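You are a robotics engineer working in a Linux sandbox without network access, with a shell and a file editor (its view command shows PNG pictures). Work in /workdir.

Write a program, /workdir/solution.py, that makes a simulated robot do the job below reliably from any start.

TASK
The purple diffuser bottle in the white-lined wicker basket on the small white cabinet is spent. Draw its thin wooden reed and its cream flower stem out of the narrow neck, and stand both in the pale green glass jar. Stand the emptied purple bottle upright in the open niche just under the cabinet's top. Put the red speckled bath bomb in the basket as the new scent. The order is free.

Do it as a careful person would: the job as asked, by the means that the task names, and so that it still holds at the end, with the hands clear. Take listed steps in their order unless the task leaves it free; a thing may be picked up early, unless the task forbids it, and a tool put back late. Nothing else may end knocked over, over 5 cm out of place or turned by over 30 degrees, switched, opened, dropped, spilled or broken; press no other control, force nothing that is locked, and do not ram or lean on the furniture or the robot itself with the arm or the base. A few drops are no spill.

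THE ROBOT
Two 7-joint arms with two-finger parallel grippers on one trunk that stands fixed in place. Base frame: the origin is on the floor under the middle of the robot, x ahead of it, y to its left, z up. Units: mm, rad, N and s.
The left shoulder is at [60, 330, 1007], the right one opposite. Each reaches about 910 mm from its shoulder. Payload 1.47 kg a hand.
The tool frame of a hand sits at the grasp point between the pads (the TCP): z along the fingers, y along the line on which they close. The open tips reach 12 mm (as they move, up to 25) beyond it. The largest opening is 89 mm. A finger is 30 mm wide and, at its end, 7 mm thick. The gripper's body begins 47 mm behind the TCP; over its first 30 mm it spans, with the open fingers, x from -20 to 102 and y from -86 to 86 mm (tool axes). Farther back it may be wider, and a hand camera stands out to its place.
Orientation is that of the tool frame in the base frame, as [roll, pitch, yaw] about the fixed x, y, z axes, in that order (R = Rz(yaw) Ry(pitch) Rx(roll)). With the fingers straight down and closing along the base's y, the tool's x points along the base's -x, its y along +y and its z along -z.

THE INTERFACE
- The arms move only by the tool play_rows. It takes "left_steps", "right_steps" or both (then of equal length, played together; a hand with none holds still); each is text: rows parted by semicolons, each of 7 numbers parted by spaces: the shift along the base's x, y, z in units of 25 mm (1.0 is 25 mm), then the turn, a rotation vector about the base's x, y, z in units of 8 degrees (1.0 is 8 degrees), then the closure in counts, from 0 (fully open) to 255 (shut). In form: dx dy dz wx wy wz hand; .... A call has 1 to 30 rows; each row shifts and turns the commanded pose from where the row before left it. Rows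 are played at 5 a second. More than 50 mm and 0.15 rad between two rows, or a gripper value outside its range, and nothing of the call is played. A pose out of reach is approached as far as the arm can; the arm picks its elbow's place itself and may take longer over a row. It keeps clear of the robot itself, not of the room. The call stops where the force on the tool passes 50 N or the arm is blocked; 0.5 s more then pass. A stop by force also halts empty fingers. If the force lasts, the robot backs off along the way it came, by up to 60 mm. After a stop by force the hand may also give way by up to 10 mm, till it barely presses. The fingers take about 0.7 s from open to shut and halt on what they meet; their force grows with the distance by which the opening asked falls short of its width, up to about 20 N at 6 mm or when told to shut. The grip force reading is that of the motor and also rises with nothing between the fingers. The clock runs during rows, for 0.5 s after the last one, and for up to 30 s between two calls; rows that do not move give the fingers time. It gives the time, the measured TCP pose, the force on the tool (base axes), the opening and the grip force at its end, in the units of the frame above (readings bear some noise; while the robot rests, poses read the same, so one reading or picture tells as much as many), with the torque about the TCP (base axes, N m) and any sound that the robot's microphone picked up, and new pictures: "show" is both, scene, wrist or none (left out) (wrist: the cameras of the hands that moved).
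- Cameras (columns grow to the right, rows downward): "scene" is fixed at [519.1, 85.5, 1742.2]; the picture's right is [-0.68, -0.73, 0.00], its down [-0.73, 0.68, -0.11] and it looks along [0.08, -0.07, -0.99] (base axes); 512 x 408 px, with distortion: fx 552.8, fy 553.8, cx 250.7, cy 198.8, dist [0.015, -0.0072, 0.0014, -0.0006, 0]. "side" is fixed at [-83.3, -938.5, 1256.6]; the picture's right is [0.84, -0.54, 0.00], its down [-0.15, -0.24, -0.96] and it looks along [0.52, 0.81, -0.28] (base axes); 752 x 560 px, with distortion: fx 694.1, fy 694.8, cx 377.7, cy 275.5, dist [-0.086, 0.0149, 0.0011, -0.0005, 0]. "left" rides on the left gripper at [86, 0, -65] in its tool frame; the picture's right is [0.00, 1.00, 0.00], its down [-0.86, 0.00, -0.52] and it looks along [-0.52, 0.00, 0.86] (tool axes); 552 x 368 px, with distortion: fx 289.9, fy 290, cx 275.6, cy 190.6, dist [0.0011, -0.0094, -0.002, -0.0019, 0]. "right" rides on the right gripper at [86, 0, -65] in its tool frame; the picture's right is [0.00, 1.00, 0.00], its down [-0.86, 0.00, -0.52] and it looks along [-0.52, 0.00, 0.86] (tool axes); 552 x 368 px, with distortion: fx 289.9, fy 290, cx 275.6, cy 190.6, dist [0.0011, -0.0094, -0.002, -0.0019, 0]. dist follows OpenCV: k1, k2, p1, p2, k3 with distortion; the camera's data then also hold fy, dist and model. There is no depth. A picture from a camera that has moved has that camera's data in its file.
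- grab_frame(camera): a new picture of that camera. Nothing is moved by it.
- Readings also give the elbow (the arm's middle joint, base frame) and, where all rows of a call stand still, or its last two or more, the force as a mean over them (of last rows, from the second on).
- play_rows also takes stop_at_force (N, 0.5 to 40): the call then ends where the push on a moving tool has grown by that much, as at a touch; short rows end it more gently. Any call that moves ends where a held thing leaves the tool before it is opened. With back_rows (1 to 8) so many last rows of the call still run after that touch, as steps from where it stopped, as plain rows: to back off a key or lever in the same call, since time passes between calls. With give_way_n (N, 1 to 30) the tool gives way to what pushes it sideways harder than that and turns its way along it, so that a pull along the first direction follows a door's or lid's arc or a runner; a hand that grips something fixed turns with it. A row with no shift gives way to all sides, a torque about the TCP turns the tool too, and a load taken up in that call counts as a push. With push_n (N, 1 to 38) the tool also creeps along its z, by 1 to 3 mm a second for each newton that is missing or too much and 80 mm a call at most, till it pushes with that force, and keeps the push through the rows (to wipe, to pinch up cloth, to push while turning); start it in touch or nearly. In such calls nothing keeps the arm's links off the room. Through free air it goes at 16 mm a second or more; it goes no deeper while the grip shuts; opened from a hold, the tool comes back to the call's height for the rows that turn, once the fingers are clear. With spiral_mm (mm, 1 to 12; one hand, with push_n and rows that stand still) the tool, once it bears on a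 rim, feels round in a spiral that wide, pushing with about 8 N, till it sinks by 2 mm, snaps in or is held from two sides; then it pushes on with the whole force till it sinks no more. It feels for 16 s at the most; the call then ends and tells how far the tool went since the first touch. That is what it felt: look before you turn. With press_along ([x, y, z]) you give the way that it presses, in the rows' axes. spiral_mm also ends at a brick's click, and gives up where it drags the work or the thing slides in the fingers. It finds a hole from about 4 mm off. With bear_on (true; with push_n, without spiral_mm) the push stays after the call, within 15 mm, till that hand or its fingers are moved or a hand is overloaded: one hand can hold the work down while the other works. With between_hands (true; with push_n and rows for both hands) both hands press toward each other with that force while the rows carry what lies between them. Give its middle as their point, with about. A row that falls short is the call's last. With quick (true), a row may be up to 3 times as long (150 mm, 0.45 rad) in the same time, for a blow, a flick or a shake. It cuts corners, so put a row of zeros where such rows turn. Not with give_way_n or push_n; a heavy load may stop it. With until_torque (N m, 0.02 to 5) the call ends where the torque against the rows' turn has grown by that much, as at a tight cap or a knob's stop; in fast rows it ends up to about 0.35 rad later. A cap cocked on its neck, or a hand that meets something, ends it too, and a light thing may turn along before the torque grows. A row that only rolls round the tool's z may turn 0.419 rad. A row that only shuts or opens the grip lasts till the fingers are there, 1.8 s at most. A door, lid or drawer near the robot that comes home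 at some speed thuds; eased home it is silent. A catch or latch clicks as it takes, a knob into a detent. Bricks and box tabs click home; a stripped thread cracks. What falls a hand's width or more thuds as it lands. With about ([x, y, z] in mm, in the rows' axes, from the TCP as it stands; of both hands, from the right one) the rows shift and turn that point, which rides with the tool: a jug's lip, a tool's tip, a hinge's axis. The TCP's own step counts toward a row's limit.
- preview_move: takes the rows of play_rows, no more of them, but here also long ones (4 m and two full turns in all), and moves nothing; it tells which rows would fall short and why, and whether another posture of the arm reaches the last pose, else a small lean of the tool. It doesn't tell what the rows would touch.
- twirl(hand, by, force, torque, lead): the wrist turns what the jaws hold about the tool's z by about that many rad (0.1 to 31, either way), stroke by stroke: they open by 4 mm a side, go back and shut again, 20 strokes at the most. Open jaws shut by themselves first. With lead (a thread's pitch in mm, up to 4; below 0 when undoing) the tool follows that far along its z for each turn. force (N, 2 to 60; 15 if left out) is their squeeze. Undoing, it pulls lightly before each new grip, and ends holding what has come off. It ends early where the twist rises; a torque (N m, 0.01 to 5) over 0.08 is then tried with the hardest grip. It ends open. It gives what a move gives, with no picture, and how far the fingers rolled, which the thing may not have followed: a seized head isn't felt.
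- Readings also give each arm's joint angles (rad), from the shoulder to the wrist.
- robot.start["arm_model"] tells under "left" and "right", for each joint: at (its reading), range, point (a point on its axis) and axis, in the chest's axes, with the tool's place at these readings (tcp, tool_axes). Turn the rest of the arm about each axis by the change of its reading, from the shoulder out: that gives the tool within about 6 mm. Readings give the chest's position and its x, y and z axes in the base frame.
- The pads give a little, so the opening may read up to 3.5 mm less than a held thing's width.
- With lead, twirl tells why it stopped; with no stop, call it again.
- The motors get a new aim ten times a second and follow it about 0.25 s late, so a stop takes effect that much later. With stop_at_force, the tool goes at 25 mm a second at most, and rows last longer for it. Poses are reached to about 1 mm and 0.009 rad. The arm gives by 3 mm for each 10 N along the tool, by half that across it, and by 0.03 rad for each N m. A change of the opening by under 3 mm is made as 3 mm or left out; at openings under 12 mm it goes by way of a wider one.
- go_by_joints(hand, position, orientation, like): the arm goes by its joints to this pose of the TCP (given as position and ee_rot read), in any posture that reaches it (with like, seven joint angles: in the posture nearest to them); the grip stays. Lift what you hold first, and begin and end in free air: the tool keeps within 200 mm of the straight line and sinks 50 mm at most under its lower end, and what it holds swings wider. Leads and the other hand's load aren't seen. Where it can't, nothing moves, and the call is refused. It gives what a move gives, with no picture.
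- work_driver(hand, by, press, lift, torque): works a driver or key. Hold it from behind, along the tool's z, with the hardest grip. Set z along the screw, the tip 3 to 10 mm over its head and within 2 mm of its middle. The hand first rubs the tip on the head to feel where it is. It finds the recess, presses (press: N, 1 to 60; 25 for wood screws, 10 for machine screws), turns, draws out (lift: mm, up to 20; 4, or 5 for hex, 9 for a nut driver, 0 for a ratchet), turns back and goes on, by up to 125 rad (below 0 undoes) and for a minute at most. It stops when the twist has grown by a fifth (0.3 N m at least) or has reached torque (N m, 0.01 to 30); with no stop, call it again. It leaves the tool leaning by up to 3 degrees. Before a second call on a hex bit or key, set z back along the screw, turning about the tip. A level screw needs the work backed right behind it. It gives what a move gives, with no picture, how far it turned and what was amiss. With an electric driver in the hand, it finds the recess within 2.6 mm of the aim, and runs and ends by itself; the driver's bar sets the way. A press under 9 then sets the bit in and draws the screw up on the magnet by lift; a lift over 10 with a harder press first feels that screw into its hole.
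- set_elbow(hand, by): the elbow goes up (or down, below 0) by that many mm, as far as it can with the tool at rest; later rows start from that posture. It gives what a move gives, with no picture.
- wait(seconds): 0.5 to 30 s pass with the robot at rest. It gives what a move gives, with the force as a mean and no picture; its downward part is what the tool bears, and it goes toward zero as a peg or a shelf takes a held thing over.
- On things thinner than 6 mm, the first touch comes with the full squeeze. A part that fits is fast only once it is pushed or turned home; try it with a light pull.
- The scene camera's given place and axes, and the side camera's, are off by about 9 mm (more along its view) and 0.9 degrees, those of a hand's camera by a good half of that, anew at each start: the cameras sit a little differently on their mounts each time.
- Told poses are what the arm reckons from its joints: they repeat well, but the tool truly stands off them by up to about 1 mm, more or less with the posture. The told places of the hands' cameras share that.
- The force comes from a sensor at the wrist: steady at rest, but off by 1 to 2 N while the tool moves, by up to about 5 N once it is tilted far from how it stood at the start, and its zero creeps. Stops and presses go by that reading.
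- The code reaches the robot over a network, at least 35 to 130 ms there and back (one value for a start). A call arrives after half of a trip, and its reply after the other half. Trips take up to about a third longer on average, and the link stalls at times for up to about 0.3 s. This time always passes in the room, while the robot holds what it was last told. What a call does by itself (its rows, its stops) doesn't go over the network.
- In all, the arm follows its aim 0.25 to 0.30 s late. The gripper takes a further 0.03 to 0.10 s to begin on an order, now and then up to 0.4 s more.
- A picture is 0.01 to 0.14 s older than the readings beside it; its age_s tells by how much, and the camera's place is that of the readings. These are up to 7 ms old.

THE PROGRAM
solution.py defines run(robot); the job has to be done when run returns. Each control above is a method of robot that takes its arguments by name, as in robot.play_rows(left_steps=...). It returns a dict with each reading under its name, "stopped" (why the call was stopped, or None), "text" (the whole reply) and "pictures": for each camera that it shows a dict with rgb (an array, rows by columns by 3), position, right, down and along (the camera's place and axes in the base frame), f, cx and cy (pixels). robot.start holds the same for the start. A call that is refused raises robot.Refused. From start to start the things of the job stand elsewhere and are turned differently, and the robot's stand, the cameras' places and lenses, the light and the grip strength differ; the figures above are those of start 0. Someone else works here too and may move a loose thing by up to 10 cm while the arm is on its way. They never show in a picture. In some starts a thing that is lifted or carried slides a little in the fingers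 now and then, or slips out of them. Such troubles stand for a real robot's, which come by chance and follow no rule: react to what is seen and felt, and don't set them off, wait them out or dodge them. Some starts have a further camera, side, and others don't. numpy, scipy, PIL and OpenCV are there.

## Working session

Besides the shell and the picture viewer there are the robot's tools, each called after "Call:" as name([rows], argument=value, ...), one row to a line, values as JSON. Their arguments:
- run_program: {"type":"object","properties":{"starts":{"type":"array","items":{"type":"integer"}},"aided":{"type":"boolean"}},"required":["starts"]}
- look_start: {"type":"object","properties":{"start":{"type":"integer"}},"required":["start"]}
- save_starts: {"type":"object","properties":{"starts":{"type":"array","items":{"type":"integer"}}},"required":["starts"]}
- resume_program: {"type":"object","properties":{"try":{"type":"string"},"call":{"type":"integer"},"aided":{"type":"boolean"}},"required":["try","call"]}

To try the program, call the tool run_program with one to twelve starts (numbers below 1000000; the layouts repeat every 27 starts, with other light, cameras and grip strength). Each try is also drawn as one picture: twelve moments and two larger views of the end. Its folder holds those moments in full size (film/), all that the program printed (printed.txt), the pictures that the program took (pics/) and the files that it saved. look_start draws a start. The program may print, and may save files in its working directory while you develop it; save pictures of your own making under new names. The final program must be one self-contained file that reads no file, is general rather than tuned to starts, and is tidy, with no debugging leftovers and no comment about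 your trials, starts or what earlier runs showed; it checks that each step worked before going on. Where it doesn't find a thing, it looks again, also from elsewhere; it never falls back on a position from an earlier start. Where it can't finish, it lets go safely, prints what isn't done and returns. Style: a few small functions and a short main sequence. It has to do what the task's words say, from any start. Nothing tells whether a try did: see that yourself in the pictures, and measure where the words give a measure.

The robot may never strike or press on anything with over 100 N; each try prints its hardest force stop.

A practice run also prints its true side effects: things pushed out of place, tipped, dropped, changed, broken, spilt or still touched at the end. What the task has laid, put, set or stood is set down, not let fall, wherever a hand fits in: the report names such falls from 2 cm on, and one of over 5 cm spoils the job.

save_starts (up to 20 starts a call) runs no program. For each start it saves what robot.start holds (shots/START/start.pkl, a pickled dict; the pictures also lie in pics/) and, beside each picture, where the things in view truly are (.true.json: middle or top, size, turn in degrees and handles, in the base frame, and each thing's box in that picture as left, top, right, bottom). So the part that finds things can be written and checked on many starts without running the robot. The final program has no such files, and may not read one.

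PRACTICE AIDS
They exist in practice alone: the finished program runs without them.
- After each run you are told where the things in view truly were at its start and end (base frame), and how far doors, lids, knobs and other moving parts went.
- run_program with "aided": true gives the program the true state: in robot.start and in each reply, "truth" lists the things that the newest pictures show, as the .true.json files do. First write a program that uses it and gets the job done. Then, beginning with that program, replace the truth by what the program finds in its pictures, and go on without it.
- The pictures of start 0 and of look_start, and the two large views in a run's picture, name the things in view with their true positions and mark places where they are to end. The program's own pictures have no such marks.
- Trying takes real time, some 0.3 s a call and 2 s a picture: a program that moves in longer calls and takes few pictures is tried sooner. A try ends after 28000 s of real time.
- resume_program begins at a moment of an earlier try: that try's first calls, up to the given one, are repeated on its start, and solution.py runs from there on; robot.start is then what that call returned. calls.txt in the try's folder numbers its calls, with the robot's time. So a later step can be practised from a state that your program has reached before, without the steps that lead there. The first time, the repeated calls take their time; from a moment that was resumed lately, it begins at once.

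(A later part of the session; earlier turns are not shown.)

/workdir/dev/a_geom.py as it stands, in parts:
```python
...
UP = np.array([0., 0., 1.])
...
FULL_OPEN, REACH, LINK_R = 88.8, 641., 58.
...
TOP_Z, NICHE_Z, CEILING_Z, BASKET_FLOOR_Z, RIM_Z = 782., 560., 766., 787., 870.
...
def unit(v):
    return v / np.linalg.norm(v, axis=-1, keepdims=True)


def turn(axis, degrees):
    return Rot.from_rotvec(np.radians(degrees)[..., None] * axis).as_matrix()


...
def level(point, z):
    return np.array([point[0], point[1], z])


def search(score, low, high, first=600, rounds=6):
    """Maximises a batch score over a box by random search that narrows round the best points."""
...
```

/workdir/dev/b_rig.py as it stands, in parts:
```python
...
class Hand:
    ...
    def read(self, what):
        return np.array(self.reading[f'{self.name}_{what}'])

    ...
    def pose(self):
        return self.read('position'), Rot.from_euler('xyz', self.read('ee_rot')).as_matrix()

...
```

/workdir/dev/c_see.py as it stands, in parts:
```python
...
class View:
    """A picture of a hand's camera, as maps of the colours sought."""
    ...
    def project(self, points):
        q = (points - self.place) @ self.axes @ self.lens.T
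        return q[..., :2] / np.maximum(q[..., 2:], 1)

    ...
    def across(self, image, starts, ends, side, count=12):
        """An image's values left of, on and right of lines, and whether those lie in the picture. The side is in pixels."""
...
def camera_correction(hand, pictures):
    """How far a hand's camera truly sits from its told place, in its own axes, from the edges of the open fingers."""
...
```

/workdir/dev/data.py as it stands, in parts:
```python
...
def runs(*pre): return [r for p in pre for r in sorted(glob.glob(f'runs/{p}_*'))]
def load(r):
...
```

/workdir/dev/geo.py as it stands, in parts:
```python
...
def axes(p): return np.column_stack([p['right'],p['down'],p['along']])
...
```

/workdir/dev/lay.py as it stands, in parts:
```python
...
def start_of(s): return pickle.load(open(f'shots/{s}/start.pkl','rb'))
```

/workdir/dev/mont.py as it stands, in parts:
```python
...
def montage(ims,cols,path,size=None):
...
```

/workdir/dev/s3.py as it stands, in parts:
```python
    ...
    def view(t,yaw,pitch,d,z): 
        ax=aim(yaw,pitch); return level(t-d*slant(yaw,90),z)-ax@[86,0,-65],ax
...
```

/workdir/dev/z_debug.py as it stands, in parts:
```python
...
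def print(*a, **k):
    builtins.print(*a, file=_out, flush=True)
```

```bash
cd /workdir/dev; cat c_see.py; echo ------------; cat d_aided.py; echo -----------; cat z_debug.py
```

```text
# ---------------------------------------------------------------- pictures

def blur(image, sigma):
    return cv2.GaussianBlur(image, (0, 0), sigma)


def ramp(values, low, high):
    return np.clip((values - low) / (high - low), 0, 1)


def colour_cast(rgb):
    """The tint of the picture's white and grey parts."""
    pixels = rgb[::3, ::3].reshape(-1, 3)
    pixels = pixels[(pixels.min(1) > 80) & (pixels.max(1) < 235)]
    tints, cast = pixels / pixels.mean(1, keepdims=True), np.array([.98, 1, 1.02])
    for radius in (.12, .07, .05):
        near = np.linalg.norm(tints - cast, axis=1) < radius
        cast = np.median(tints[near], 0) if near.any() else cast
    return cast.astype(np.float32)


class View:
    """A picture of a hand's camera, as maps of the colours sought."""

    def __init__(self, picture, correction):
        self.axes = np.column_stack([picture['right'], picture['down'], picture['along']])
        self.place = picture['position'] + self.axes @ correction
        self.lens = np.array([[picture['f'], 0, picture['cx']], [0, picture.get('fy', picture['f']), picture['cy']], [0, 0, 1]])
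        grid = cv2.initUndistortRectifyMap(self.lens, np.array(picture.get('dist', np.zeros(5))), None, self.lens,
                                           picture['rgb'].shape[1::-1], cv2.CV_32FC1)
        rgb = blur(cv2.remap(picture['rgb'].astype(np.float32), *grid, cv2.INTER_LINEAR, borderMode=cv2.BORDER_REPLICATE), .6)
        cast = colour_cast(rgb)
        self.rgb = np.minimum(rgb / cast, 255 / cast.max())
        grey = self.rgb.mean(2)
        r, g, b = np.moveaxis(self.rgb / (grey[..., None] + 25), 2, 0)
        self.light = np.log(grey + 25)
        self.lit = ramp(grey / np.percentile(grey, 80), .3, .42)
        self.red = blur(ramp(r - g - abs(g - b), .03, .12), 1)
        self.purple = ramp(np.minimum(b - g, 3 * (r - g) + .05), .06, .16)
        self.green = ramp(blur(np.minimum(g - r + .015, g - b), 1), .02, .05) * self.lit
        self.cyan, self.yellow = (g + b) / 2 - r, np.minimum(r, g + .05) - b

    def project(self, points):
        q = (points - self.place) @ self.axes @ self.lens.T
        return q[..., :2] / np.maximum(q[..., 2:], 1)

    def sample(self, image, pixels):
        flat = pixels.reshape(-1, pixels.shape[-2], 2).astype(np.float32)
        return cv2.remap(image, flat, None, cv2.INTER_LINEAR, borderMode=cv2.BORDER_REPLICATE).reshape(pixels.shape[:-1])

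    def inside(self, pixels):
        return ((pixels > 2) & (pixels < np.array(self.light.shape[::-1]) - 3)).all(-1)

    def outline(self, image, corners):
        """How well convex bodies, given by their corners, fit a colour: 1 when it fills them and ends at their edge."""
        pixels, ways = self.project(corners), slant(np.arange(0, 360, 10), 90)[:, :2]
        edge = np.take_along_axis(pixels, (pixels @ ways.T).argmax(1)[..., None], 1)
        middle = edge.mean(1, keepdims=True)
        step = sum(self.sample(image, edge - d * ways) - self.sample(image, edge + d * ways) for d in (1, 2.5, 4)) / 3
        filling = sum(self.sample(image, middle + t * (edge - middle)) for t in (.4, .75)) / 2
        return ((.6 * step + .4 * filling) * self.inside(edge)).mean(1)

    def across(self, image, starts, ends, side, count=12):
        """An image's values left of, on and right of lines, and whether those lie in the picture. The side is in pixels."""
        a, b = self.project(starts), self.project(ends)
        normal = unit(b - a + 1e-6)[..., None, ::-1] * [side, -side]
        pixels = np.linspace(a, b, 2 * count + 1, axis=-2)[..., 1::2, :]
        values = [self.sample(image, (pixels + k * normal).reshape(len(a), -1, 2)) for k in (1, 0, -1)]
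        return (*values, self.inside(pixels).reshape(len(a), -1))


def rings(*profile):
    """Corners of a turned body from pairs of radius and height."""
    return np.vstack([radius * slant(np.arange(0, 360, 12), 90) + height * UP for radius, height in profile])


BODY = {'jar': rings((29, 1), (30, 74)), 'bottle': rings((21, 1), (22, 56), (16.5, 99), (16, 108)),
        'bomb': rings(*[(BOMB_R * np.cos(a), BOMB_R * np.sin(a)) for a in np.radians(np.arange(-77, 78, 22))])}
COLOUR = {'jar': 'green', 'bottle': 'purple', 'bomb': 'red'}


def camera_correction(hand, pictures):
    """How far a hand's camera truly sits from its told place, in its own axes, from the edges of the open fingers."""
    views = [(View(picture, np.zeros(3)), pose) for picture, pose in pictures]
    y = FULL_OPEN / 2
    edges = np.array([[[15, y + 7, 1], [15, y + 7, 9]], [[15, y + 6, 12], [15, y + 1, 12]],
                      [[11, y, 12], [-11, y, 12]], [[-15, y, 8], [-15, y, -16]]])
    edges = np.vstack([edges, edges[:, ::-1] * [1, -1, 1]])

    def score(x):
        total = 0
        for view, (p, axes) in views:
            seen = p + edges @ axes.T - (x @ view.axes.T)[:, None, None]
            for side in (1, 2, 4):
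                beside, _, finger, _ = view.across(view.light, seen[:, :, 0], seen[:, :, 1], side, 6)
                total = total + np.tanh((beside - finger) / .8).mean(1)
        return total / 3 / len(views)
    return search(score, [-12] * 3, [12] * 3, 3000)
------------


def snap(robot, cam, tag):
    rep = robot.grab_frame(camera=cam); DEBUG_pic(tag, cam, rep); return rep

def refresh(robot, world, tag, *cams):
    for cam in cams: snap(robot, cam, tag)
    for n, t in SEEN.items():
        c = np.array(t.get('centre', t.get('top')))
        if n == 'niche': world['cabinet'] = np.r_[c[:2], 0]
        if n == 'basket': world['basket'] = np.r_[c[:2], 3]
        if n == 'jar': world['jar'] = level(c, TOP_Z)
        if n == 'bomb': world['bomb'] = c + UP
        if n == 'bottle': world['bottle'] = c - 54 * UP
        if n == 'tin': world['tin'] = (c, slant(t['yaw'] + 90, 90))
    for n in STEM_LENGTH:
        t = SEEN[n]; c = np.array(t['centre'])
        if n == 'flower': world['fyaw'] = t['yaw']
        if t['foot_top_z'][0] > 800: continue
        if np.linalg.norm((c - world['bottle'])[:2]) < 25 or t['tilt'] < 20:
            d = c - world['bottle']; u = slant(np.degrees(np.arctan2(d[1], d[0])), t['tilt'])
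        else:
            d = c - world['jar']; u = slant(np.degrees(np.arctan2(d[1], d[0])), t['tilt'])
        world[n] = (c - u * (115.5 if n == 'reed' else 96), u)
    world.setdefault('basket', np.r_[world['bottle'][:2] + [-40, 40], 3])
    world.setdefault('tin', (level(world['basket'], 829) + [-10, 15, 0], slant(78, 90)))

def viewpoint(target, yaw, pitch, distance, z):
    axes = aim(yaw, pitch)
    return level(target - distance * slant(yaw, 90), z) - axes @ [86, 0, -65], axes

def overview(hand, world):
    return viewpoint(world['bottle'] + [0, -50, 0], *{'left': (-20, 25, 280), 'right': (45, 22, 310)}[hand.name], 1190)

def exit_way(axes, swing):
    return (axes @ (slant(0, swing) * [1, 1, -1])[..., None])[..., 0]

def plan_bomb(hand, world, placing, skip, depth=8):
    shapes = obstacles(world, 'bomb', *skip)
    cloud = hand_cloud(66 if placing else 72)
    def poses(x):
        axes = aim(x[..., 0], x[..., 1], x[..., 2])
        if placing:
            middle = level(world['basket'], BASKET_FLOOR_Z + BOMB_R) + x[..., 5:8] @ turn(UP, world['basket'][2]).T
        else:
            middle = world['bomb'] + 0 * axes[..., 0]
        return middle - x[..., 3:4] * axes[..., 2], axes, exit_way(axes, x[..., 4]), middle
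    def score(x):
        p, axes, out, middle = poses(x)
        s = np.minimum(REACH - np.maximum(stretch(hand.name, p, axes), stretch(hand.name, p + 90 * out, axes)), 0) - 30
        ok = s >= -30
        room = [clearance(cloud, p[ok] + d * out[ok], axes[ok], shapes) for d in (0, 20, 45, 80)]
        room += [np.min([f(middle[ok] + d * out[ok]) for f in shapes], 0) - BOMB_R + 4 for d in (20, 45, 70, 100)]
        if placing: room.append(np.min([f(middle[ok] + 15 * UP) for f in shapes], 0) - BOMB_R + 2)
        s[ok] = np.minimum(np.min(room, 0), 14) - .4 * (x[ok, 3] - 4) * (not placing) - (.3 * x[ok, 7] if placing else 0) - .005 * abs(x[ok, 2])
        return s
    h = heading(hand.name, level(world['basket'], 0) if placing else world['bomb'])
    low, high = [h - 40, 30, -120, 4, -25], [h + 40, 88, 120, 12, 25]
    if placing:
        low[3] = high[3] = depth
        low, high = low + [-45, -60, 0], high + [45, 60, 12]
    x, s = search(score, low, high)
    print('   plan bomb', placing, x.round(), round(s, 1))
    return (*poses(x), x)

def lip_grasp(world):
    axes = aim(heading('left', world['bottle']), 35)
    return world['bottle'] + 101 * UP - 8 * axes[:, 2], axes

def reserved(R, world):
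    clouds = []
    for p, axes, out in (plan_bomb(R, world, False, ['reed', 'flower'])[:3], plan_bomb(R, world, True, ['reed', 'flower', 'bottle'])[:3], (*lip_grasp(world), -lip_grasp(world)[1][:, 2])):
        clouds += [hand_cloud(72) @ axes.T + p + d * out for d in (0, 50, 100)]
    return np.vstack(clouds)

def in_jar(jar, azimuth):
    return level(jar, 787) - 22 * slant(azimuth, 90), slant(azimuth, 34)

def plan_release(L, world, name, f_tool, upright, keep):
    shapes = obstacles(world, name) + L.other.shapes()[:2]
    fixed = obstacles(world, 'jar', 'reed', 'flower', 'cabinet')
    best = None
    for az in range(0, 360, 15):
        foot, u = in_jar(world['jar'], az)
        free = min(f(keep).min() for f in stem_shapes(name, foot, u))
        top = foot + np.outer(np.linspace(100, STEM_LENGTH[name], 6), u)
        free = min(free, min(f(top).min() for f in fixed + (stem_shapes('flower', *world['flower']) if name == 'reed' else [])) - (HEAD_R if name == 'flower' else 0) + 5)
        for dy in (-15, 0, 15, 30):
            axes0 = turn(UP, heading('left', world['jar']) + dy - np.degrees(np.arctan2(upright[1, 2], upright[0, 2]))) @ upright
            axes = turn(slant(az + 90, 90), 28) @ axes0
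            p = level(world['jar'], JAR_FLOOR_Z + 2) - 18 * slant(az, 90) - axes @ f_tool
            p0 = level(world['jar'], 900) - axes0 @ f_tool
            room = min(clearance(hand_cloud(50), p - d * axes[:, 2], axes, shapes) for d in (0, 60))
            s = min(free, 40) + min(room, 25) * 1.5 + 3 * min(REACH - 10 - max(stretch('left', p, axes), stretch('left', p0, axes0)), 0) - abs(dy) / 10
            if best is None or s > best[0]: best = (s, az, dy, free, room, axes0, (p, axes))
    print('   release', name, np.round(best[:5]))
    return best[1], best[5], best[6]

def stem_grasp(world, name):
    foot, along = world[name]
    tilt = Rot.align_vectors([along], [UP])[0].as_matrix()
    if name == 'reed':
        axes = tilt @ aim(heading('left', foot), 35)
        return foot + 208 * along - 8 * axes[:, 2], axes, foot
    yaw = (world['fyaw'] + 110) % 180 - 110
    axes = tilt @ aim(yaw, 35)
    return foot + 160 * along - 34 * tilt @ slant(yaw, 90), axes, foot + 5 * slant(yaw + 90, 90)

def move_stem(robot, L, R, world, name):
    L.travel(overview(L, world), obstacles(world)); R.travel(overview(R, world), obstacles(world)); refresh(robot, world, name + ' survey', 'left', 'right', 'scene')
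    keep = reserved(R, world)
    p, axes, foot = stem_grasp(world, name)
    tilt = Rot.align_vectors([world[name][1]], [UP])[0].as_matrix()
    f_tool = axes.T @ (foot - p)
    def carry(foot, axes): return foot - axes @ f_tool, axes
    az, axes0, end = plan_release(L, world, name, f_tool, tilt.T @ axes, keep)
    L.asked = 44
    L.travel((p - 90 * level(axes[:, 2], 0), axes), obstacles(world), then=[(p, axes), (p + 135 * UP, axes), carry(level(world['jar'], 930), axes0), end]); refresh(robot, world, name + ' pre', 'left', 'right')
    p, axes, foot = stem_grasp(world, name)
    upright = Rot.align_vectors([world[name][1]], [UP])[0].as_matrix().T @ axes
    f_tool = axes.T @ (foot - p)
    L.move((p - 30 * axes[:, 2], axes), (p, axes), step=15); L.grip(0); print('   held', L.width, L.reading['left_grip_force']); refresh(robot, world, name + ' shut', 'left', 'right')
    L.move(carry(world['bottle'] + 16 * UP, upright), carry(world['bottle'] + 140 * UP, upright), step=15); refresh(robot, world, name + ' lifted', 'right', 'scene')
    L.load = np.linspace(f_tool, 0, 20)
    R.travel(viewpoint(world['jar'], 62, 15, 290, 1110), obstacles(world, name)); refresh(robot, world, name + ' bg', 'right')
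    az, axes0, end = plan_release(L, world, name, f_tool, upright, keep)
    L.travel(carry(level(world['jar'], 905), axes0), obstacles(world, name), step=25, then=[end]); refresh(robot, world, name + ' hover', 'right', 'left', 'scene')
    az, axes0, end = plan_release(L, world, name, f_tool, upright, keep)
    jar = world['jar']
    L.move(carry(level(jar, 875), axes0), step=25); snap(robot, 'right', name + ' over')
    L.move(carry(level(jar, 797), axes0), end, step=12, angle=.07); refresh(robot, world, name + ' leaned', 'right')
    L.grip(44 if name == 'reed' else 60); L.load = np.zeros((0, 3))
    L.move(shifted(end, -70 * end[1][:, 2]), step=15); refresh(robot, world, name + ' clear', 'right', 'left')

def move_bottle(robot, L, R, world):
    L.travel(overview(L, world), obstacles(world)); R.travel(overview(R, world), obstacles(world)); refresh(robot, world, 'bottle survey', 'left', 'right', 'scene')
    ra = aim(45, 22); na = aim(15, 22); q = np.array([500., 0, 1053]); e = level(world['cabinet'], NICHE_Z + 33) + [-45, -10, 0]; o = e + [-115, 0, 22]
    R.travel((np.array([420., -170, 1100]), aim(45, 20)), obstacles(world), then=[(q - 70 * ra[:, 2], ra), (q, ra), (level(o, 1050), na), (o, na), (e, na)])
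    p, axes = lip_grasp(world)
    S = np.array([500., 0, 1020]); sa = aim(-45, 35); base = axes.T @ (world['bottle'] - p)
    L.asked = 56
    L.travel((p - 100 * axes[:, 2], axes), obstacles(world), then=[(p, axes), (p + 230 * UP, axes), (S - sa @ base, sa)]); refresh(robot, world, 'bottle pre', 'left')
    p, axes = lip_grasp(world)
    L.move((p, axes), step=15); L.grip(0); print('   held', L.width); refresh(robot, world, 'bottle shut', 'left')
    L.move((p + 110 * UP, axes), step=15); refresh(robot, world, 'bottle lifted', 'scene', 'left')
    L.load = np.vstack([globe(base * k, 24) for k in (.4, .8)])
    L.travel((S - sa @ base, sa), obstacles(world, 'bottle'), step=25); refresh(robot, world, 'bottle station', 'right', 'left')
    q = world['bottle'] + 33 * UP - 3 * ra[:, 2]
    base = ra.T @ (world['bottle'] - q)
    spot = level(world['cabinet'], NICHE_Z) + [-45, -10, 0]
    end = (spot - na @ base, na)
    out = shifted(end, [-115, 0, 22])
    R.asked = 70
    R.move((q - 70 * ra[:, 2], ra)); refresh(robot, world, 'bottle take', 'right')
    R.move((q, ra), step=15); R.grip(0); print('   held', R.width); snap(robot, 'right', 'both')
    L.grip(48); L.load = np.zeros((0, 3)); p, axes = L.pose
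    L.move((p - 80 * axes[:, 2] + 20 * UP, axes), step=20); refresh(robot, world, 'bottle passed', 'left', 'right')
    L.move((np.array([420., 240, 1100]), aim(-20, 30)))
    R.load = np.vstack([globe(base + ra.T @ UP * k, 22) for k in (22, 60, 88)])
    R.travel(out, obstacles(world, 'bottle'), step=30, then=[end]); snap(robot, 'right', 'niche front')
    R.move(shifted(end, 12 * UP), step=20)
    print('   touch', R.feel(shifted(end, -8 * UP), 4)); refresh(robot, world, 'bottle down', 'right')
    R.grip(64); R.load = np.zeros((0, 3))
    R.move(shifted(R.pose, -50 * na[:, 2]), out, step=20); refresh(robot, world, 'bottle stands', 'right')

def move_bomb(robot, L, R, world):
    R.travel(overview(R, world), obstacles(world)); L.travel(overview(L, world), obstacles(world)); refresh(robot, world, 'bomb survey', 'left', 'right', 'scene')
    L.move(shifted(L.pose, [-40, 110, 0]))
    p, axes, out, middle, x = plan_bomb(R, world, False, [])
    R.asked = 72
    R.travel((p + 90 * out, axes), obstacles(world), then=[(p, axes)]); refresh(robot, world, 'bomb pre', 'right', 'left')
    if np.linalg.norm(world['bomb'] - middle) > 3:
        p, axes, out, middle, x = plan_bomb(R, world, False, [])
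        R.travel((p + 90 * out, axes), obstacles(world), then=[(p, axes)])
    R.move((p, axes), step=12); R.grip(0); print('   held', R.width); refresh(robot, world, 'bomb shut', 'right')
    R.move((p + 100 * out, axes), step=15); refresh(robot, world, 'bomb lifted', 'right')
    R.load = globe([0, 0, x[3]], BOMB_R)
    p, axes, out, middle, x = plan_bomb(R, world, True, [], x[3])
    high = (level(middle, 1040) - 90 * slant(30, 90), aim(30, 45))
    R.travel(high, obstacles(world, 'bomb'), step=25); refresh(robot, world, 'bomb high', 'right')
    R.travel((p + 100 * out, axes), obstacles(world, 'bomb'), step=25, then=[(p, axes)]); refresh(robot, world, 'bomb over', 'right', 'left')
    R.move((p + 20 * out, axes), step=15); print('   touch', R.feel((p, axes), 5)); refresh(robot, world, 'bomb down', 'left')
    R.grip(66); R.load = np.zeros((0, 3))
    R.move((p + 100 * out, axes), step=12); refresh(robot, world, 'bomb in', 'right')
    R.travel(overview(R, world | {'bottle': level(world['basket'], 0) + [40, -40, 0]}), obstacles(world)); refresh(robot, world, 'end', 'right', 'left', 'scene')

def run(robot):
    L, R = Hand(robot, 'left'), Hand(robot, 'right'); L.other, R.other = R, L
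    world = {}
    try:
        DEBUG_truth(robot.start, 'start'); refresh(robot, world, None)
        home = world['bottle'].copy()
        global overview
        plain = overview
        overview = lambda hand, w: plain(hand, {'bottle': level(w['basket'], 0) + [40, -40, 0]})
        R.move((np.array([370., -220, 1170]), R.pose[1]))
        L.unfold(220); R.unfold(-220)
        for job in (lambda: move_stem(robot, L, R, world, 'flower'), lambda: move_stem(robot, L, R, world, 'reed'), lambda: move_bottle(robot, L, R, world), lambda: move_bomb(robot, L, R, world)):
            for attempt in range(2):
                try:
                    job(); break
                except Trouble as t:
                    print('  !! TROUBLE', t)
                    for h in (L, R):
                        snap(robot, h.name, 'trouble'); robot.wait(seconds=1); snap(robot, 'scene', 'trouble')
                        if h.asked == 0:
                            h.grip(50); h.load = np.zeros((0, 3)); h.play(trace([h.pose, shifted(h.pose, -50 * h.pose[1][:, 2])], 20, .1))
                    if any(SEEN[n].get('tilt', 0) > 45 for n in ('bottle', 'reed', 'flower')): raise
    except Exception as e:
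        import traceback; print('  !! FAIL', traceback.format_exc()[-500:])
    finally:
        DEBUG_save(robot)
-----------


import pickle
LOG = []
MOVES = []
SEEN = {}
NAMES = ('niche', 'basket', 'jar', 'bomb', 'bottle', 'tin', 'reed', 'flower')
HANDS = {}
def DEBUG_truth(rep, tag):
    for t in rep.get('truth') or []:
        n = t['name'].split()[-1]
        if n not in NAMES: continue
        c = np.array(t.get('centre', t.get('top')))
        if 'centre' not in t: c[2] = {'jar': 820, 'basket': 826}.get(n, c[2])
        old = SEEN.get(n)
        rel = {}
        for k, h in HANDS.items():
            p, R = h.pose
            if h.asked == 0 and np.linalg.norm(c - p) < 125: rel[k] = R.T @ (c - p)
        SEEN[n] = dict(t, c=c, rel=rel)
        if old is None or np.linalg.norm(old['c'] - c) < 1.8: 
            if old is not None: SEEN[n]['c'] = old['c']
            continue
        both = [k for k in rel if k in old['rel']]
        if both and min(np.linalg.norm(rel[k] - old['rel'][k]) for k in both) < 2.5: continue
        print(f"  !! t{rep.get('clock', 0):.0f} {tag}: {n} {old['c']} -> {c} yaw {t.get('yaw')} tilt {t.get('tilt')} z {t.get('foot_top_z')}", *[f'inhand {old["rel"][k]}->{rel[k]}' for k in both])
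def DEBUG_move(h):
    r = h.reading; HANDS[h.name] = h
    MOVES.append(dict(hand=h.name, t=r['clock'], q=r[h.name+'_joint angles'], p=r[h.name+'_position'], w=h.width))
    for line in r['text'].split('\n'):
        if not line.startswith(('left_', 'right_', 'clock', 'chest', 'left joints', 'right joints', 'truth')) and 'as much as was asked' not in line: print('  !! TEXT', f"t{r['clock']:.0f}", line[:200])
    DEBUG_truth(r, 'move')
def DEBUG_arrive(h, goal):
    p, R = h.pose; r = h.reading
    e = np.linalg.norm(p-goal[0]); a = Rot.from_matrix(R @ goal[1].T).magnitude()
    print(f"   t{r['clock']:.0f} {h.name[0]} at {p.round(0)} err {e:.1f} {np.degrees(a):.1f} q {np.round(r[h.name+'_joint angles'], 1)} F {r[h.name+'_wrist_force']} w {h.width} g {r[h.name+'_grip_force']}")
def DEBUG_route(h, routes, best, wanted, cost, n):
    print('  ', '!!' if cost - n > 60 else '', 'route', h.name, [r is best for r in routes].index(True), 'wanted', round(float(wanted)), 'lack', round(float(cost - n) / 20, 1))
def DEBUG_posture(h, present, best, q):
    print('  ', '!!' if max(present, -9 if best is None else best) < -.9 else '', 'posture', h.name, round(present, 2), best if best is None else round(best, 2), q)
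def DEBUG_pic(tag, cam, rep):
    LOG.append(dict(tag=tag, cam=cam, pic=rep['pictures'][cam], truth=rep.get('truth'), t=rep.get('clock'),
                    read={k: v for k, v in rep.items() if k.startswith(('left_', 'right_'))}))
    DEBUG_truth(rep, tag)
def DEBUG_save(robot):
    pickle.dump(LOG, open('log.pkl', 'wb')); pickle.dump(dict(moves=MOVES, start=robot.start), open('moves.pkl', 'wb'))
    print('.' * 2600 if False else '')
np.set_printoptions(precision=1, suppress=True, linewidth=200)
import builtins
_out = open('trace.txt', 'w')
def print(*a, **k):
    builtins.print(*a, file=_out, flush=True)
```

```bash
cd /workdir/dev; for f in lay.py data.py pe.py mont.py; do echo "--- $f"; cat $f; done; ls /workdir/runs* 2>/dev/null | head -30; nproc; free -g
```

```text
--- lay.py
import pickle, json, glob, numpy as np
exec(open('dev/a_geom.py').read()); exec(open('dev/b_rig.py').read())
np.set_printoptions(precision=1, suppress=True, linewidth=200)
def truth(s):
    T={}
    for f in glob.glob(f'shots/{s}/pics/*.true.json'):
        d=json.load(open(f)); d=d if isinstance(d,list) else d.get('things',d)
        for t in d: T[t['name'].split()[-1]]=t
    return T
def world_of(s):
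    T=truth(s); c=lambda n: np.array(T[n].get('centre',T[n].get('top')))
    w={'cabinet':np.r_[c('niche')[:2],0],'jar':level(c('jar'),TOP_Z),'bomb':c('bomb')+UP,'bottle':c('bottle')-54*UP}
    w['basket']=np.r_[w['bottle'][:2]+[-40,40],3]; w['tin']=(level(w['basket'],829)+[-10,15,0],slant(78,90))
    w['reed']=(w['bottle']+[4,-8,6],UP); w['flower']=(w['bottle']+[-4,-8,6],UP)
    return w
def start_of(s): return pickle.load(open(f'shots/{s}/start.pkl','rb'))
--- data.py
import pickle,glob,numpy as np,sys
sys.path.insert(0,'dev')
from mont import montage
def runs(*pre): return [r for p in pre for r in sorted(glob.glob(f'runs/{p}_*'))]
def load(r):
    L=pickle.load(open(r+'/log.pkl','rb')); T={}
    for l in L:
        for t in l['truth'] or []:
            n=t['name'].split()[-1]
            if 'centre' in t or n=='niche': T[n]=t
            elif n not in T or 'centre' not in T[n]: T[n]=t
        l['T']=dict(T); l['seen']={t['name'].split()[-1] for t in l['truth'] or []}
    return L
--- pe.py
exec(open('dev/lay.py').read()); exec(open('dev/c_see.py').read()); exec(open('dev/data.py').read())
def pose_of(l): 
    r=l['read']; return np.array(r[l['cam']+'_position']),Rot.from_euler('xyz',r[l['cam']+'_ee_rot']).as_matrix()
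def tpos(l,n):
    t=l['T'][n]; c=np.array(t.get('centre',t.get('top')))
    return {'jar':level(c,TOP_Z),'bottle':c-54*UP}.get(n,c)
def draw(im,view,pts,col=(0,0,255),k=1):
    for u,v in view.project(np.reshape(pts,(-1,3))): cv2.circle(im,(int((u+.5)*k*16-8),int((v+.5)*k*16-8)),12,col,-1,cv2.LINE_AA,4)
def img(view,k=1): return cv2.resize(np.clip(view.rgb,0,255).astype(np.uint8)[:,:,::-1],None,fx=k,fy=k,interpolation=cv2.INTER_CUBIC)
--- mont.py
import sys,pickle,cv2,numpy as np
def montage(ims,cols,path,size=None):
    size=size or (max(i.shape[1] for i in ims),max(i.shape[0] for i in ims))
    out=[]
    for im in ims:
        s=min(size[0]/im.shape[1],size[1]/im.shape[0])
        im=cv2.resize(im,None,fx=s,fy=s,interpolation=cv2.INTER_AREA if s<1 else cv2.INTER_CUBIC)
        c=np.zeros((size[1],size[0],3),np.uint8); c[:im.shape[0],:im.shape[1]]=im[:size[1],:size[0]]; out.append(c)
    while len(out)%cols: out.append(out[0]*0)
    cv2.imwrite(path,np.vstack([np.hstack(out[i:i+cols]) for i in range(0,len(out),cols)]))
if __name__=='__main__':
    L=pickle.load(open(sys.argv[1]+'/log.pkl','rb'))
    idx=[int(a) for a in sys.argv[4:]] or range(len(L))
    ims=[]
    for i in idx:
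        im=L[i]['pic']['rgb'][:,:,::-1].copy(); cv2.putText(im,f"{i} {L[i]['cam']} {L[i]['tag']}",(4,14),0,0.45,(0,0,255),1); ims.append(im)
    w=int(sys.argv[3])
    montage(ims,int(sys.argv[2]),'v/m.jpg',(w,w*2//3))
003_start0
004_start23
005_start0
006_start0
007_start15
007_start23
008_start1
008_start15
008_start2
008_start23
008_start4
008_start5
2
               total        used        free      shared  buff/cache   available
Mem:               3           0           3           0           0           3
Swap:              0           0           0
```

```bash
cd /workdir; cat > dev/pe.py <<'EOF'
exec(open('dev/lay.py').read()); exec(open('dev/c_see.py').read()); exec(open('dev/data.py').read())
MOUNT_AXES=np.column_stack([[0,1,0],unit(np.array([-.857,0,-.515])),unit(np.array([-.515,0,.857]))])
def pose_of(l): 
    p=l['pic']; A=np.column_stack([p['right'],p['down'],p['along']]); R=A@MOUNT_AXES.T
    return np.array(p['position'])-R@[86,0,-65],R
def tpos(l,n):
    t=l['T'][n]; c=np.array(t.get('centre',t.get('top')))
    return {'jar':level(c,TOP_Z),'bottle':c-54*UP}.get(n,c)
def draw(im,view,pts,col=(0,0,255),k=1,r=12):
    for u,v in view.project(np.reshape(pts,(-1,3))): cv2.circle(im,(int((u+.5)*k*16-8),int((v+.5)*k*16-8)),r,col,-1,cv2.LINE_AA,4)
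def img(view,k=1): return cv2.resize(np.clip(view.rgb,0,255).astype(np.uint8)[:,:,::-1],None,fx=k,fy=k,interpolation=cv2.INTER_CUBIC)
EOF
cat > /tmp/t.py <<'EOF'
exec(open('dev/pe.py').read())
np.set_printoptions(precision=3)
for s in (0,1,2,3):
    st=start_of(s)
    for cam in ('left','right'):
        p=st['pictures'][cam]; A=np.column_stack([p['right'],p['down'],p['along']])
        R=Rot.from_euler('xyz',st[cam+'_ee_rot']).as_matrix()
        print(s,cam,R.T@(np.array(p['position'])-st[cam+'_position']), (R.T@A).ravel(), p['f'],p.get('fy'),p['cx'],p['cy'],p['rgb'].shape)
L=load('runs/008_start1')
for i,l in enumerate(L): print(i,l['tag'],l['cam'],end=' | ')
EOF
python3 /tmp/t.py
```

```text
0 left [ 86.4    -0.587 -64.7  ] [ 0.    -0.857 -0.516  1.    -0.     0.001 -0.001 -0.516  0.857] 289.9 290.0 275.6 190.6 (368, 552, 3)
0 right [ 85.695  -0.104 -64.943] [ 0.    -0.857 -0.516  1.     0.001 -0.001  0.001 -0.516  0.857] 289.9 290.0 275.6 190.6 (368, 552, 3)
1 left [ 86.7     0.574 -64.8  ] [ 0.001 -0.856 -0.517  1.     0.001  0.     0.    -0.517  0.856] 289.9 290.0 275.6 190.6 (368, 552, 3)
1 right [ 86.7     0.074 -64.8  ] [ 0.001 -0.856 -0.517  1.     0.001  0.001  0.    -0.516  0.856] 289.9 290.0 275.6 190.6 (368, 552, 3)
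2 left [ 86.301   0.701 -64.9  ] [ 0.    -0.855 -0.518  1.     0.     0.001 -0.001 -0.518  0.855] 289.9 290.0 275.6 190.6 (368, 552, 3)
2 right [ 86.465  -0.211 -64.514] [-0.    -0.855 -0.519  1.    -0.001  0.001 -0.002 -0.519  0.855] 289.9 290.0 275.6 190.6 (368, 552, 3)
3 left [ 86.1    -0.311 -64.6  ] [-0.002 -0.857 -0.515  1.    -0.001 -0.002  0.001 -0.516  0.857] 289.9 290.0 275.6 190.6 (368, 552, 3)
3 right [ 86.1    -0.124 -64.8  ] [-0.    -0.857 -0.516  1.    -0.001  0.    -0.001 -0.516  0.857] 289.9 290.0 275.6 190.6 (368, 552, 3)
0 flower survey left | 1 flower survey right | 2 flower survey scene | 3 flower pre left | 4 flower pre right | 5 flower shut left | 6 flower shut right | 7 flower lifted right | 8 flower lifted scene | 9 flower bg right | 10 flower hover right | 11 flower hover left | 12 flower hover scene | 13 trouble left | 14 trouble scene | 15 trouble right | 16 trouble scene | 17 flower survey left | 18 flower survey right | 19 flower survey scene | 20 trouble left | 21 trouble scene | 22 trouble right | 23 trouble scene | 24 reed survey left | 25 reed survey right | 26 reed survey scene | 27 reed pre left | 28 reed pre right | 29 reed shut left | 30 reed shut right | 31 reed lifted right | 32 reed lifted scene | 33 reed bg right | 34 reed hover right | 35 reed hover left | 36 reed hover scene | 37 reed over right | 38 reed leaned right | 39 reed clear right | 40 reed clear left | 41 bottle survey left | 42 bottle survey right | 43 bottle survey scene | 44 bottle pre left | 45 bottle shut left | 46 bottle lifted scene | 47 bottle lifted left | 48 bottle station right | 49 bottle station left | 50 bottle take right | 51 both right | 52 bottle passed left | 53 bottle passed right | 54 niche front right | 55 bottle down right | 56 bottle stands right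 | 57 bomb survey left | 58 bomb survey right | 59 bomb survey scene | 60 bomb pre right | 61 bomb pre left | 62 bomb shut right | 63 bomb lifted right | 64 bomb high right | 65 bomb over right | 66 bomb over left | 67 bomb down left | 68 bomb in right | 69 end right | 70 end left | 71 end scene | 
```

```bash
cd /workdir; grep '!!' runs/008_start1/trace.txt | head -30; python3 dev/mont.py runs/008_start2 3 552 0 1 2 3 4 5 && ls v
```

```text
   !! posture right -5.44 None None
   !! posture left -16.78 None None
   !! posture left -16.78 -0.93 [-0.9  1.4  2.3  2.6  1.1 -1.6 -1.8]
  !! t41 move: reed [729. 154. 908.] -> [733. 169. 908.] yaw 24.0 tilt 7 z [793.0, 1023.0]
   !! posture left -1.11 None None
  !! t0 flower hover: flower [ 605.  -53. 1002.] -> [ 612.  -45. 1001.] yaw -34.0 tilt 1 z [905.0, 1098.0] inhand [-32.1   0.9  65.7]->[-32.2  -9.6  67.3]
  !! t53 move: flower [ 610.  -44. 1001.] -> [615. -40. 970.] yaw -33.0 tilt 0 z [874.0, 1066.0] inhand [-33.5  -9.3  65.5]->[-33.1  -0.7  65.3]
  !! TROUBLE the left hand did not arrive: out of reach
  !! t0 trouble: flower [615. -40. 970.] -> [612. -44. 970.] yaw -34.0 tilt 0 z [874.0, 1066.0] inhand [-33.1  -0.7  65.3]->[-33.3   4.3  65. ]
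  !! TEXT t56 heard: thud
  !! t56 move: flower [612. -44. 970.] -> [634. -62. 865.] yaw 91.0 tilt 34 z [770.0, 961.0]
   !! route left 0 wanted -33 lack 27.5
   !! posture left -269.44 None None
  !! via rest
   !! route left 0 wanted -33 lack 27.5
   !! posture left -280.18 None None
  !! no posture
  !! TEXT t77 left hand out of reach, approached as far as the arm can: row 12 (row 12: joint 1 at its end (1 is at the shoulder); short by 19.0 mm and 0.052 rad)
  !! TROUBLE the left hand did not arrive: out of reach
   !! posture left -41.72 None None
  !! via rest
   !! posture left -2.54 None None
   !! posture left -3.49 None None
  !! t121 move: flower [634. -62. 865.] -> [631. -65. 866.] yaw 90.0 tilt 34 z [769.0, 962.0]
  !! t122 move: reed [593. -12. 891.] -> [591.  -9. 883.] yaw 12.0 tilt 34 z [786.0, 980.0]
   !! posture right -2.6 None None
   !! posture right -2.6 -0.98 [-1.3  1.2  1.9  2.4 -1.9  0.4  0.8]
   !! posture right -6.94 None None
  !! refused it found no way there; nothing moved
  !! refused it found no way there; nothing moved
m.jpg
m_left0.jpg
m_left1.jpg
m_right0.jpg
m_right1.jpg
m_scene0.jpg
m_scene1.jpg
m_side0.jpg
m_side1.jpg
```

View /workdir/v/m.jpg

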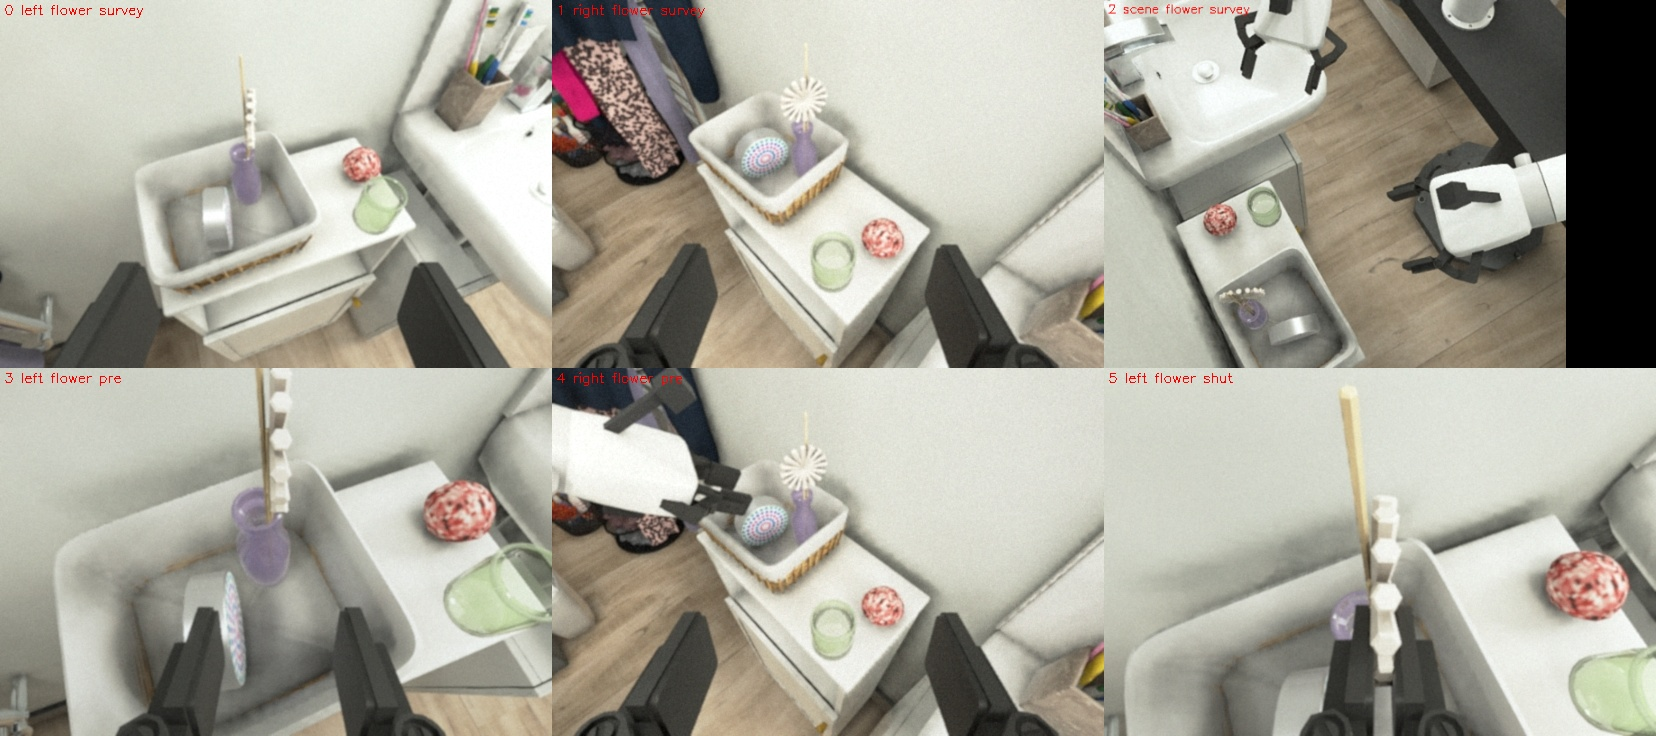

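```bash
cd /workdir; cat > /tmp/t.py <<'EOF'
exec(open('dev/pe.py').read())
np.set_printoptions(precision=2)
ims=[]
y = FULL_OPEN / 2
edges = np.array([[[15, y + 7, 1], [15, y + 7, 9]], [[15, y + 6, 12], [15, y + 1, 12]],
                  [[11, y, 12], [-11, y, 12]], [[-15, y, 8], [-15, y, -16]]])
edges = np.vstack([edges, edges[:, ::-1] * [1, -1, 1]])
for r in ('runs/008_start2','runs/008_start5'):
  L=load(r)
  for l in L[:2]:
    v=View(l['pic'],np.zeros(3)); p,R=pose_of(l); im=img(v,3)
    for e in edges: draw(im,v,p+np.linspace(e[0],e[1],8)@R.T,k=3,r=20)
    ims.append(np.hstack([im[3*225:,3*60:3*200],im[3*225:,3*350:3*490]]))
montage(ims,2,'v/m.jpg')
EOF
python3 /tmp/t.py
```

```text
(no output)
```

View /workdir/v/m.jpg

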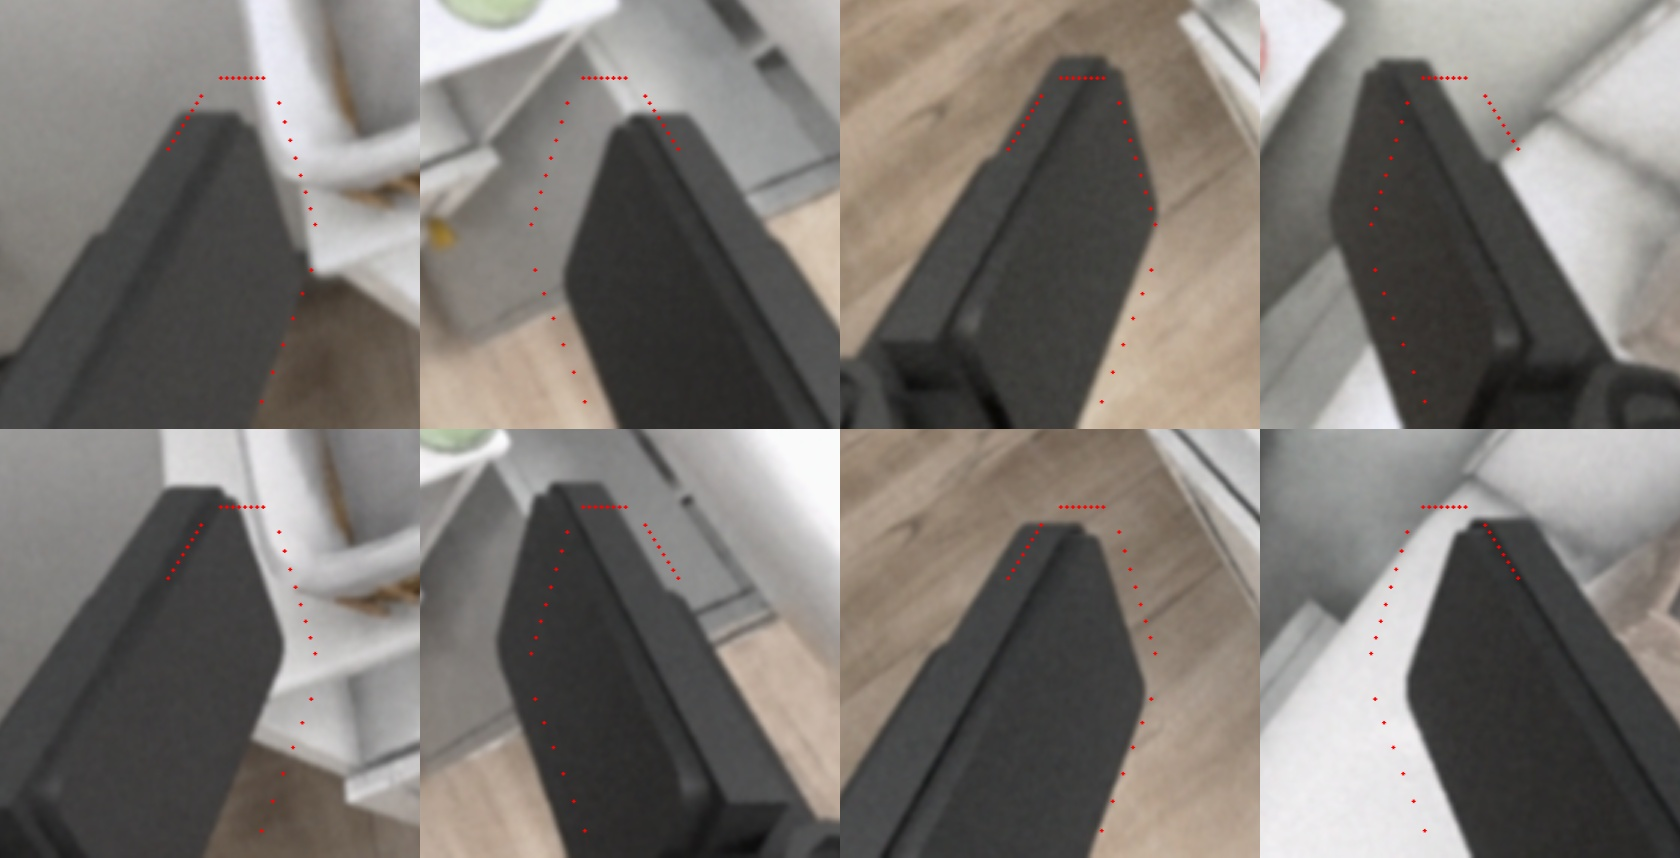

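```bash
cd /workdir; sed -i 's/beside, _, finger, _ = view.across/finger, _, beside, _ = view.across/' dev/c_see.py; cat > /tmp/t.py <<'EOF'
exec(open('dev/pe.py').read())
import time
np.set_printoptions(precision=1)
for r in runs('008'):
  L=load(r); st=pickle.load(open(r+'/moves.pkl','rb'))['start']
  for cam in ('left','right'):
    l0=dict(pic=st['pictures'][cam])
    l1=[l for l in L if l['cam']==cam][0]
    t=time.time()
    a=camera_correction(None,[(l0['pic'],pose_of(l0))]); b=camera_correction(None,[(l1['pic'],pose_of(l1))])
    print(r,cam,a[0],round(a[1],2),b[0],round(b[1],2),round(time.time()-t,2))
EOF
python3 /tmp/t.py
```

```text
runs/008_start1 left [-1.3  1.4  0.7] 0.7 [-1.3  1.4  0.6] 0.53 0.19
runs/008_start1 right [4.1 2.5 0.2] 0.7 [4.2 2.7 0.1] 0.56 0.17
runs/008_start15 left [ 3.4 -7.1 -2.2] 0.69 [ 3.4 -7.1 -2.3] 0.55 0.17
runs/008_start15 right [ 3.2 -3.2 -7.3] 0.67 [ 3.1 -3.1 -7.1] 0.63 0.16
runs/008_start2 left [-1.1 -1.8  8.8] 0.56 [-1.1 -1.8  8.8] 0.46 0.16
runs/008_start2 right [ 2.7  1.  -6.6] 0.65 [ 2.8  1.2 -6.7] 0.56 0.17
runs/008_start23 left [ 0.  -9.   7.6] 0.43 [ 1.4 -9.6  4.7] 0.38 0.15
runs/008_start23 right [ 1.7 -3.1  6.8] 0.62 [ 1.7 -2.9  6.8] 0.52 0.15
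runs/008_start4 left [-2.9  0.9  2.2] 0.53 [-2.8  0.7  2.4] 0.52 0.14
runs/008_start4 right [3.6 0.9 7.5] 0.65 [3.6 1.1 7.3] 0.53 0.14
runs/008_start5 left [4.4 2.9 1. ] 0.68 [4.4 2.9 1.1] 0.58 0.15
runs/008_start5 right [-1.6  0.4  8.8] 0.66 [-1.6  0.5  8.6] 0.59 0.14
```

```bash
cd /workdir; python3 - <<'EOF'
s=open('dev/c_see.py').read()
s=s.replace("""        self.axes = np.column_stack([picture['right'], picture['down'], picture['along']])
        self.place = picture['position'] + self.axes @ correction
""","""        told = np.column_stack([picture['right'], picture['down'], picture['along']])
        self.place, self.axes = picture['position'] + told @ correction[:3], told @ turn(UP, correction[3])
""")
i=s.index('def camera_correction')
s=s[:i]+'''def camera_correction(picture, pose):
    """The shift and roll by which a hand's camera sits off its told place, from the edges of the open fingers."""
    view, y = View(picture, np.zeros(4)), FULL_OPEN / 2
    edges = np.array([[[15, y + 7, 1], [15, y + 7, 9]], [[15, y + 6, 12], [15, y + 1, 12]],
                      [[11, y, 12], [-11, y, 12]], [[-15, y, 8], [-15, y, -16]]])
    edges = np.vstack([edges, edges[:, ::-1] * [1, -1, 1]]).reshape(-1, 3)
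    edges = (pose[0] + edges @ pose[1].T - view.place) @ view.axes

    def score(x):
        seen = view.place + (edges - x[:, None, :3]) @ turn(UP, x[:, 3]) @ view.axes.T
        sides = [view.across(view.light, seen[:, ::2], seen[:, 1::2], side, 6) for side in (1, 2, 4, 8)]
        return np.mean([np.tanh((beside - finger) / .8).mean(1) for finger, _, beside, _ in sides], 0)
    return search(score, [-16, -16, -16, -1.5], [16, 16, 16, 1.5], 6000, 10)
'''
open('dev/c_see.py','w').write(s)
EOF
cat > /tmp/t.py <<'EOF'
exec(open('dev/pe.py').read())
import time
np.set_printoptions(precision=1)
for r in runs('008'):
  L=load(r); st=pickle.load(open(r+'/moves.pkl','rb'))['start']
  for cam in ('left','right'):
    l0=dict(pic=st['pictures'][cam])
    l1=[l for l in L if l['cam']==cam][0]
    t=time.time()
    a=camera_correction(l0['pic'],pose_of(l0)); b=camera_correction(l1['pic'],pose_of(l1))
    print(r,cam,a[0],round(a[1],2),b[0],round(b[1],2),round(time.time()-t,2))
out=[]
for s in range(27):
  st=start_of(s)
  for cam in ('left','right'):
    a=camera_correction(st['pictures'][cam],(np.array(st[cam+'_position']),Rot.from_euler('xyz',st[cam+'_ee_rot']).as_matrix())); out.append([*a[0],a[1]])
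out=np.array(out); np.set_printoptions(precision=2); print(out.mean(0),out.std(0),out.min(0),out.max(0)); print(np.sort(out[:,4])[:12])
EOF
python3 /tmp/t.py
```

```text
runs/008_start1 left [-1.1  1.5  0.7  0.3] 0.73 [-1.3  1.4  0.7  0. ] 0.55 0.52
runs/008_start1 right [4.7 2.6 0.3 0.7] 0.74 [4.5 2.6 0.2 0.3] 0.6 0.25
runs/008_start15 left [ 3.5 -7.1 -2.2  0. ] 0.72 [ 3.5 -7.  -2.3  0.1] 0.57 0.33
runs/008_start15 right [ 3.4 -3.1 -7.   0.4] 0.68 [ 3.  -3.1 -7.1 -0.1] 0.64 0.27
runs/008_start2 left [-1.  -1.8  8.9  0.1] 0.59 [-1.2 -1.9  8.7  0. ] 0.5 0.33
runs/008_start2 right [ 2.6  1.  -6.8 -0.1] 0.67 [ 2.8  1.1 -6.6  0. ] 0.59 0.36
runs/008_start23 left [ 2.  -7.9  5.9  1.5] 0.57 [ 1.6 -9.5  4.7  0.2] 0.41 0.38
runs/008_start23 right [ 2.  -3.1  6.6  0.4] 0.67 [ 1.9 -3.   6.6  0.2] 0.56 0.36
runs/008_start4 left [-1.2  1.8  0.4  1.5] 0.58 [-3.2  0.8  2.5 -0.4] 0.53 0.35
runs/008_start4 right [3.7 0.9 7.5 0.2] 0.69 [3.7 1.2 7.4 0.2] 0.58 0.35
runs/008_start5 left [4.6 3.  1.  0.3] 0.71 [4.6 2.9 0.9 0.3] 0.61 0.36
runs/008_start5 right [-1.3  0.4  8.6  0.4] 0.71 [-1.3  0.4  8.7  0.3] 0.62 0.35
[ 0.69 -0.11  2.81  0.13  0.68] [2.69 3.31 6.55 0.49 0.06] [ -5.54  -9.28 -11.92  -0.82   0.48] [ 4.64  7.21 16.    1.5   0.77]
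[0.48 0.55 0.55 0.56 0.58 0.59 0.6  0.61 0.61 0.64 0.64 0.65]
```

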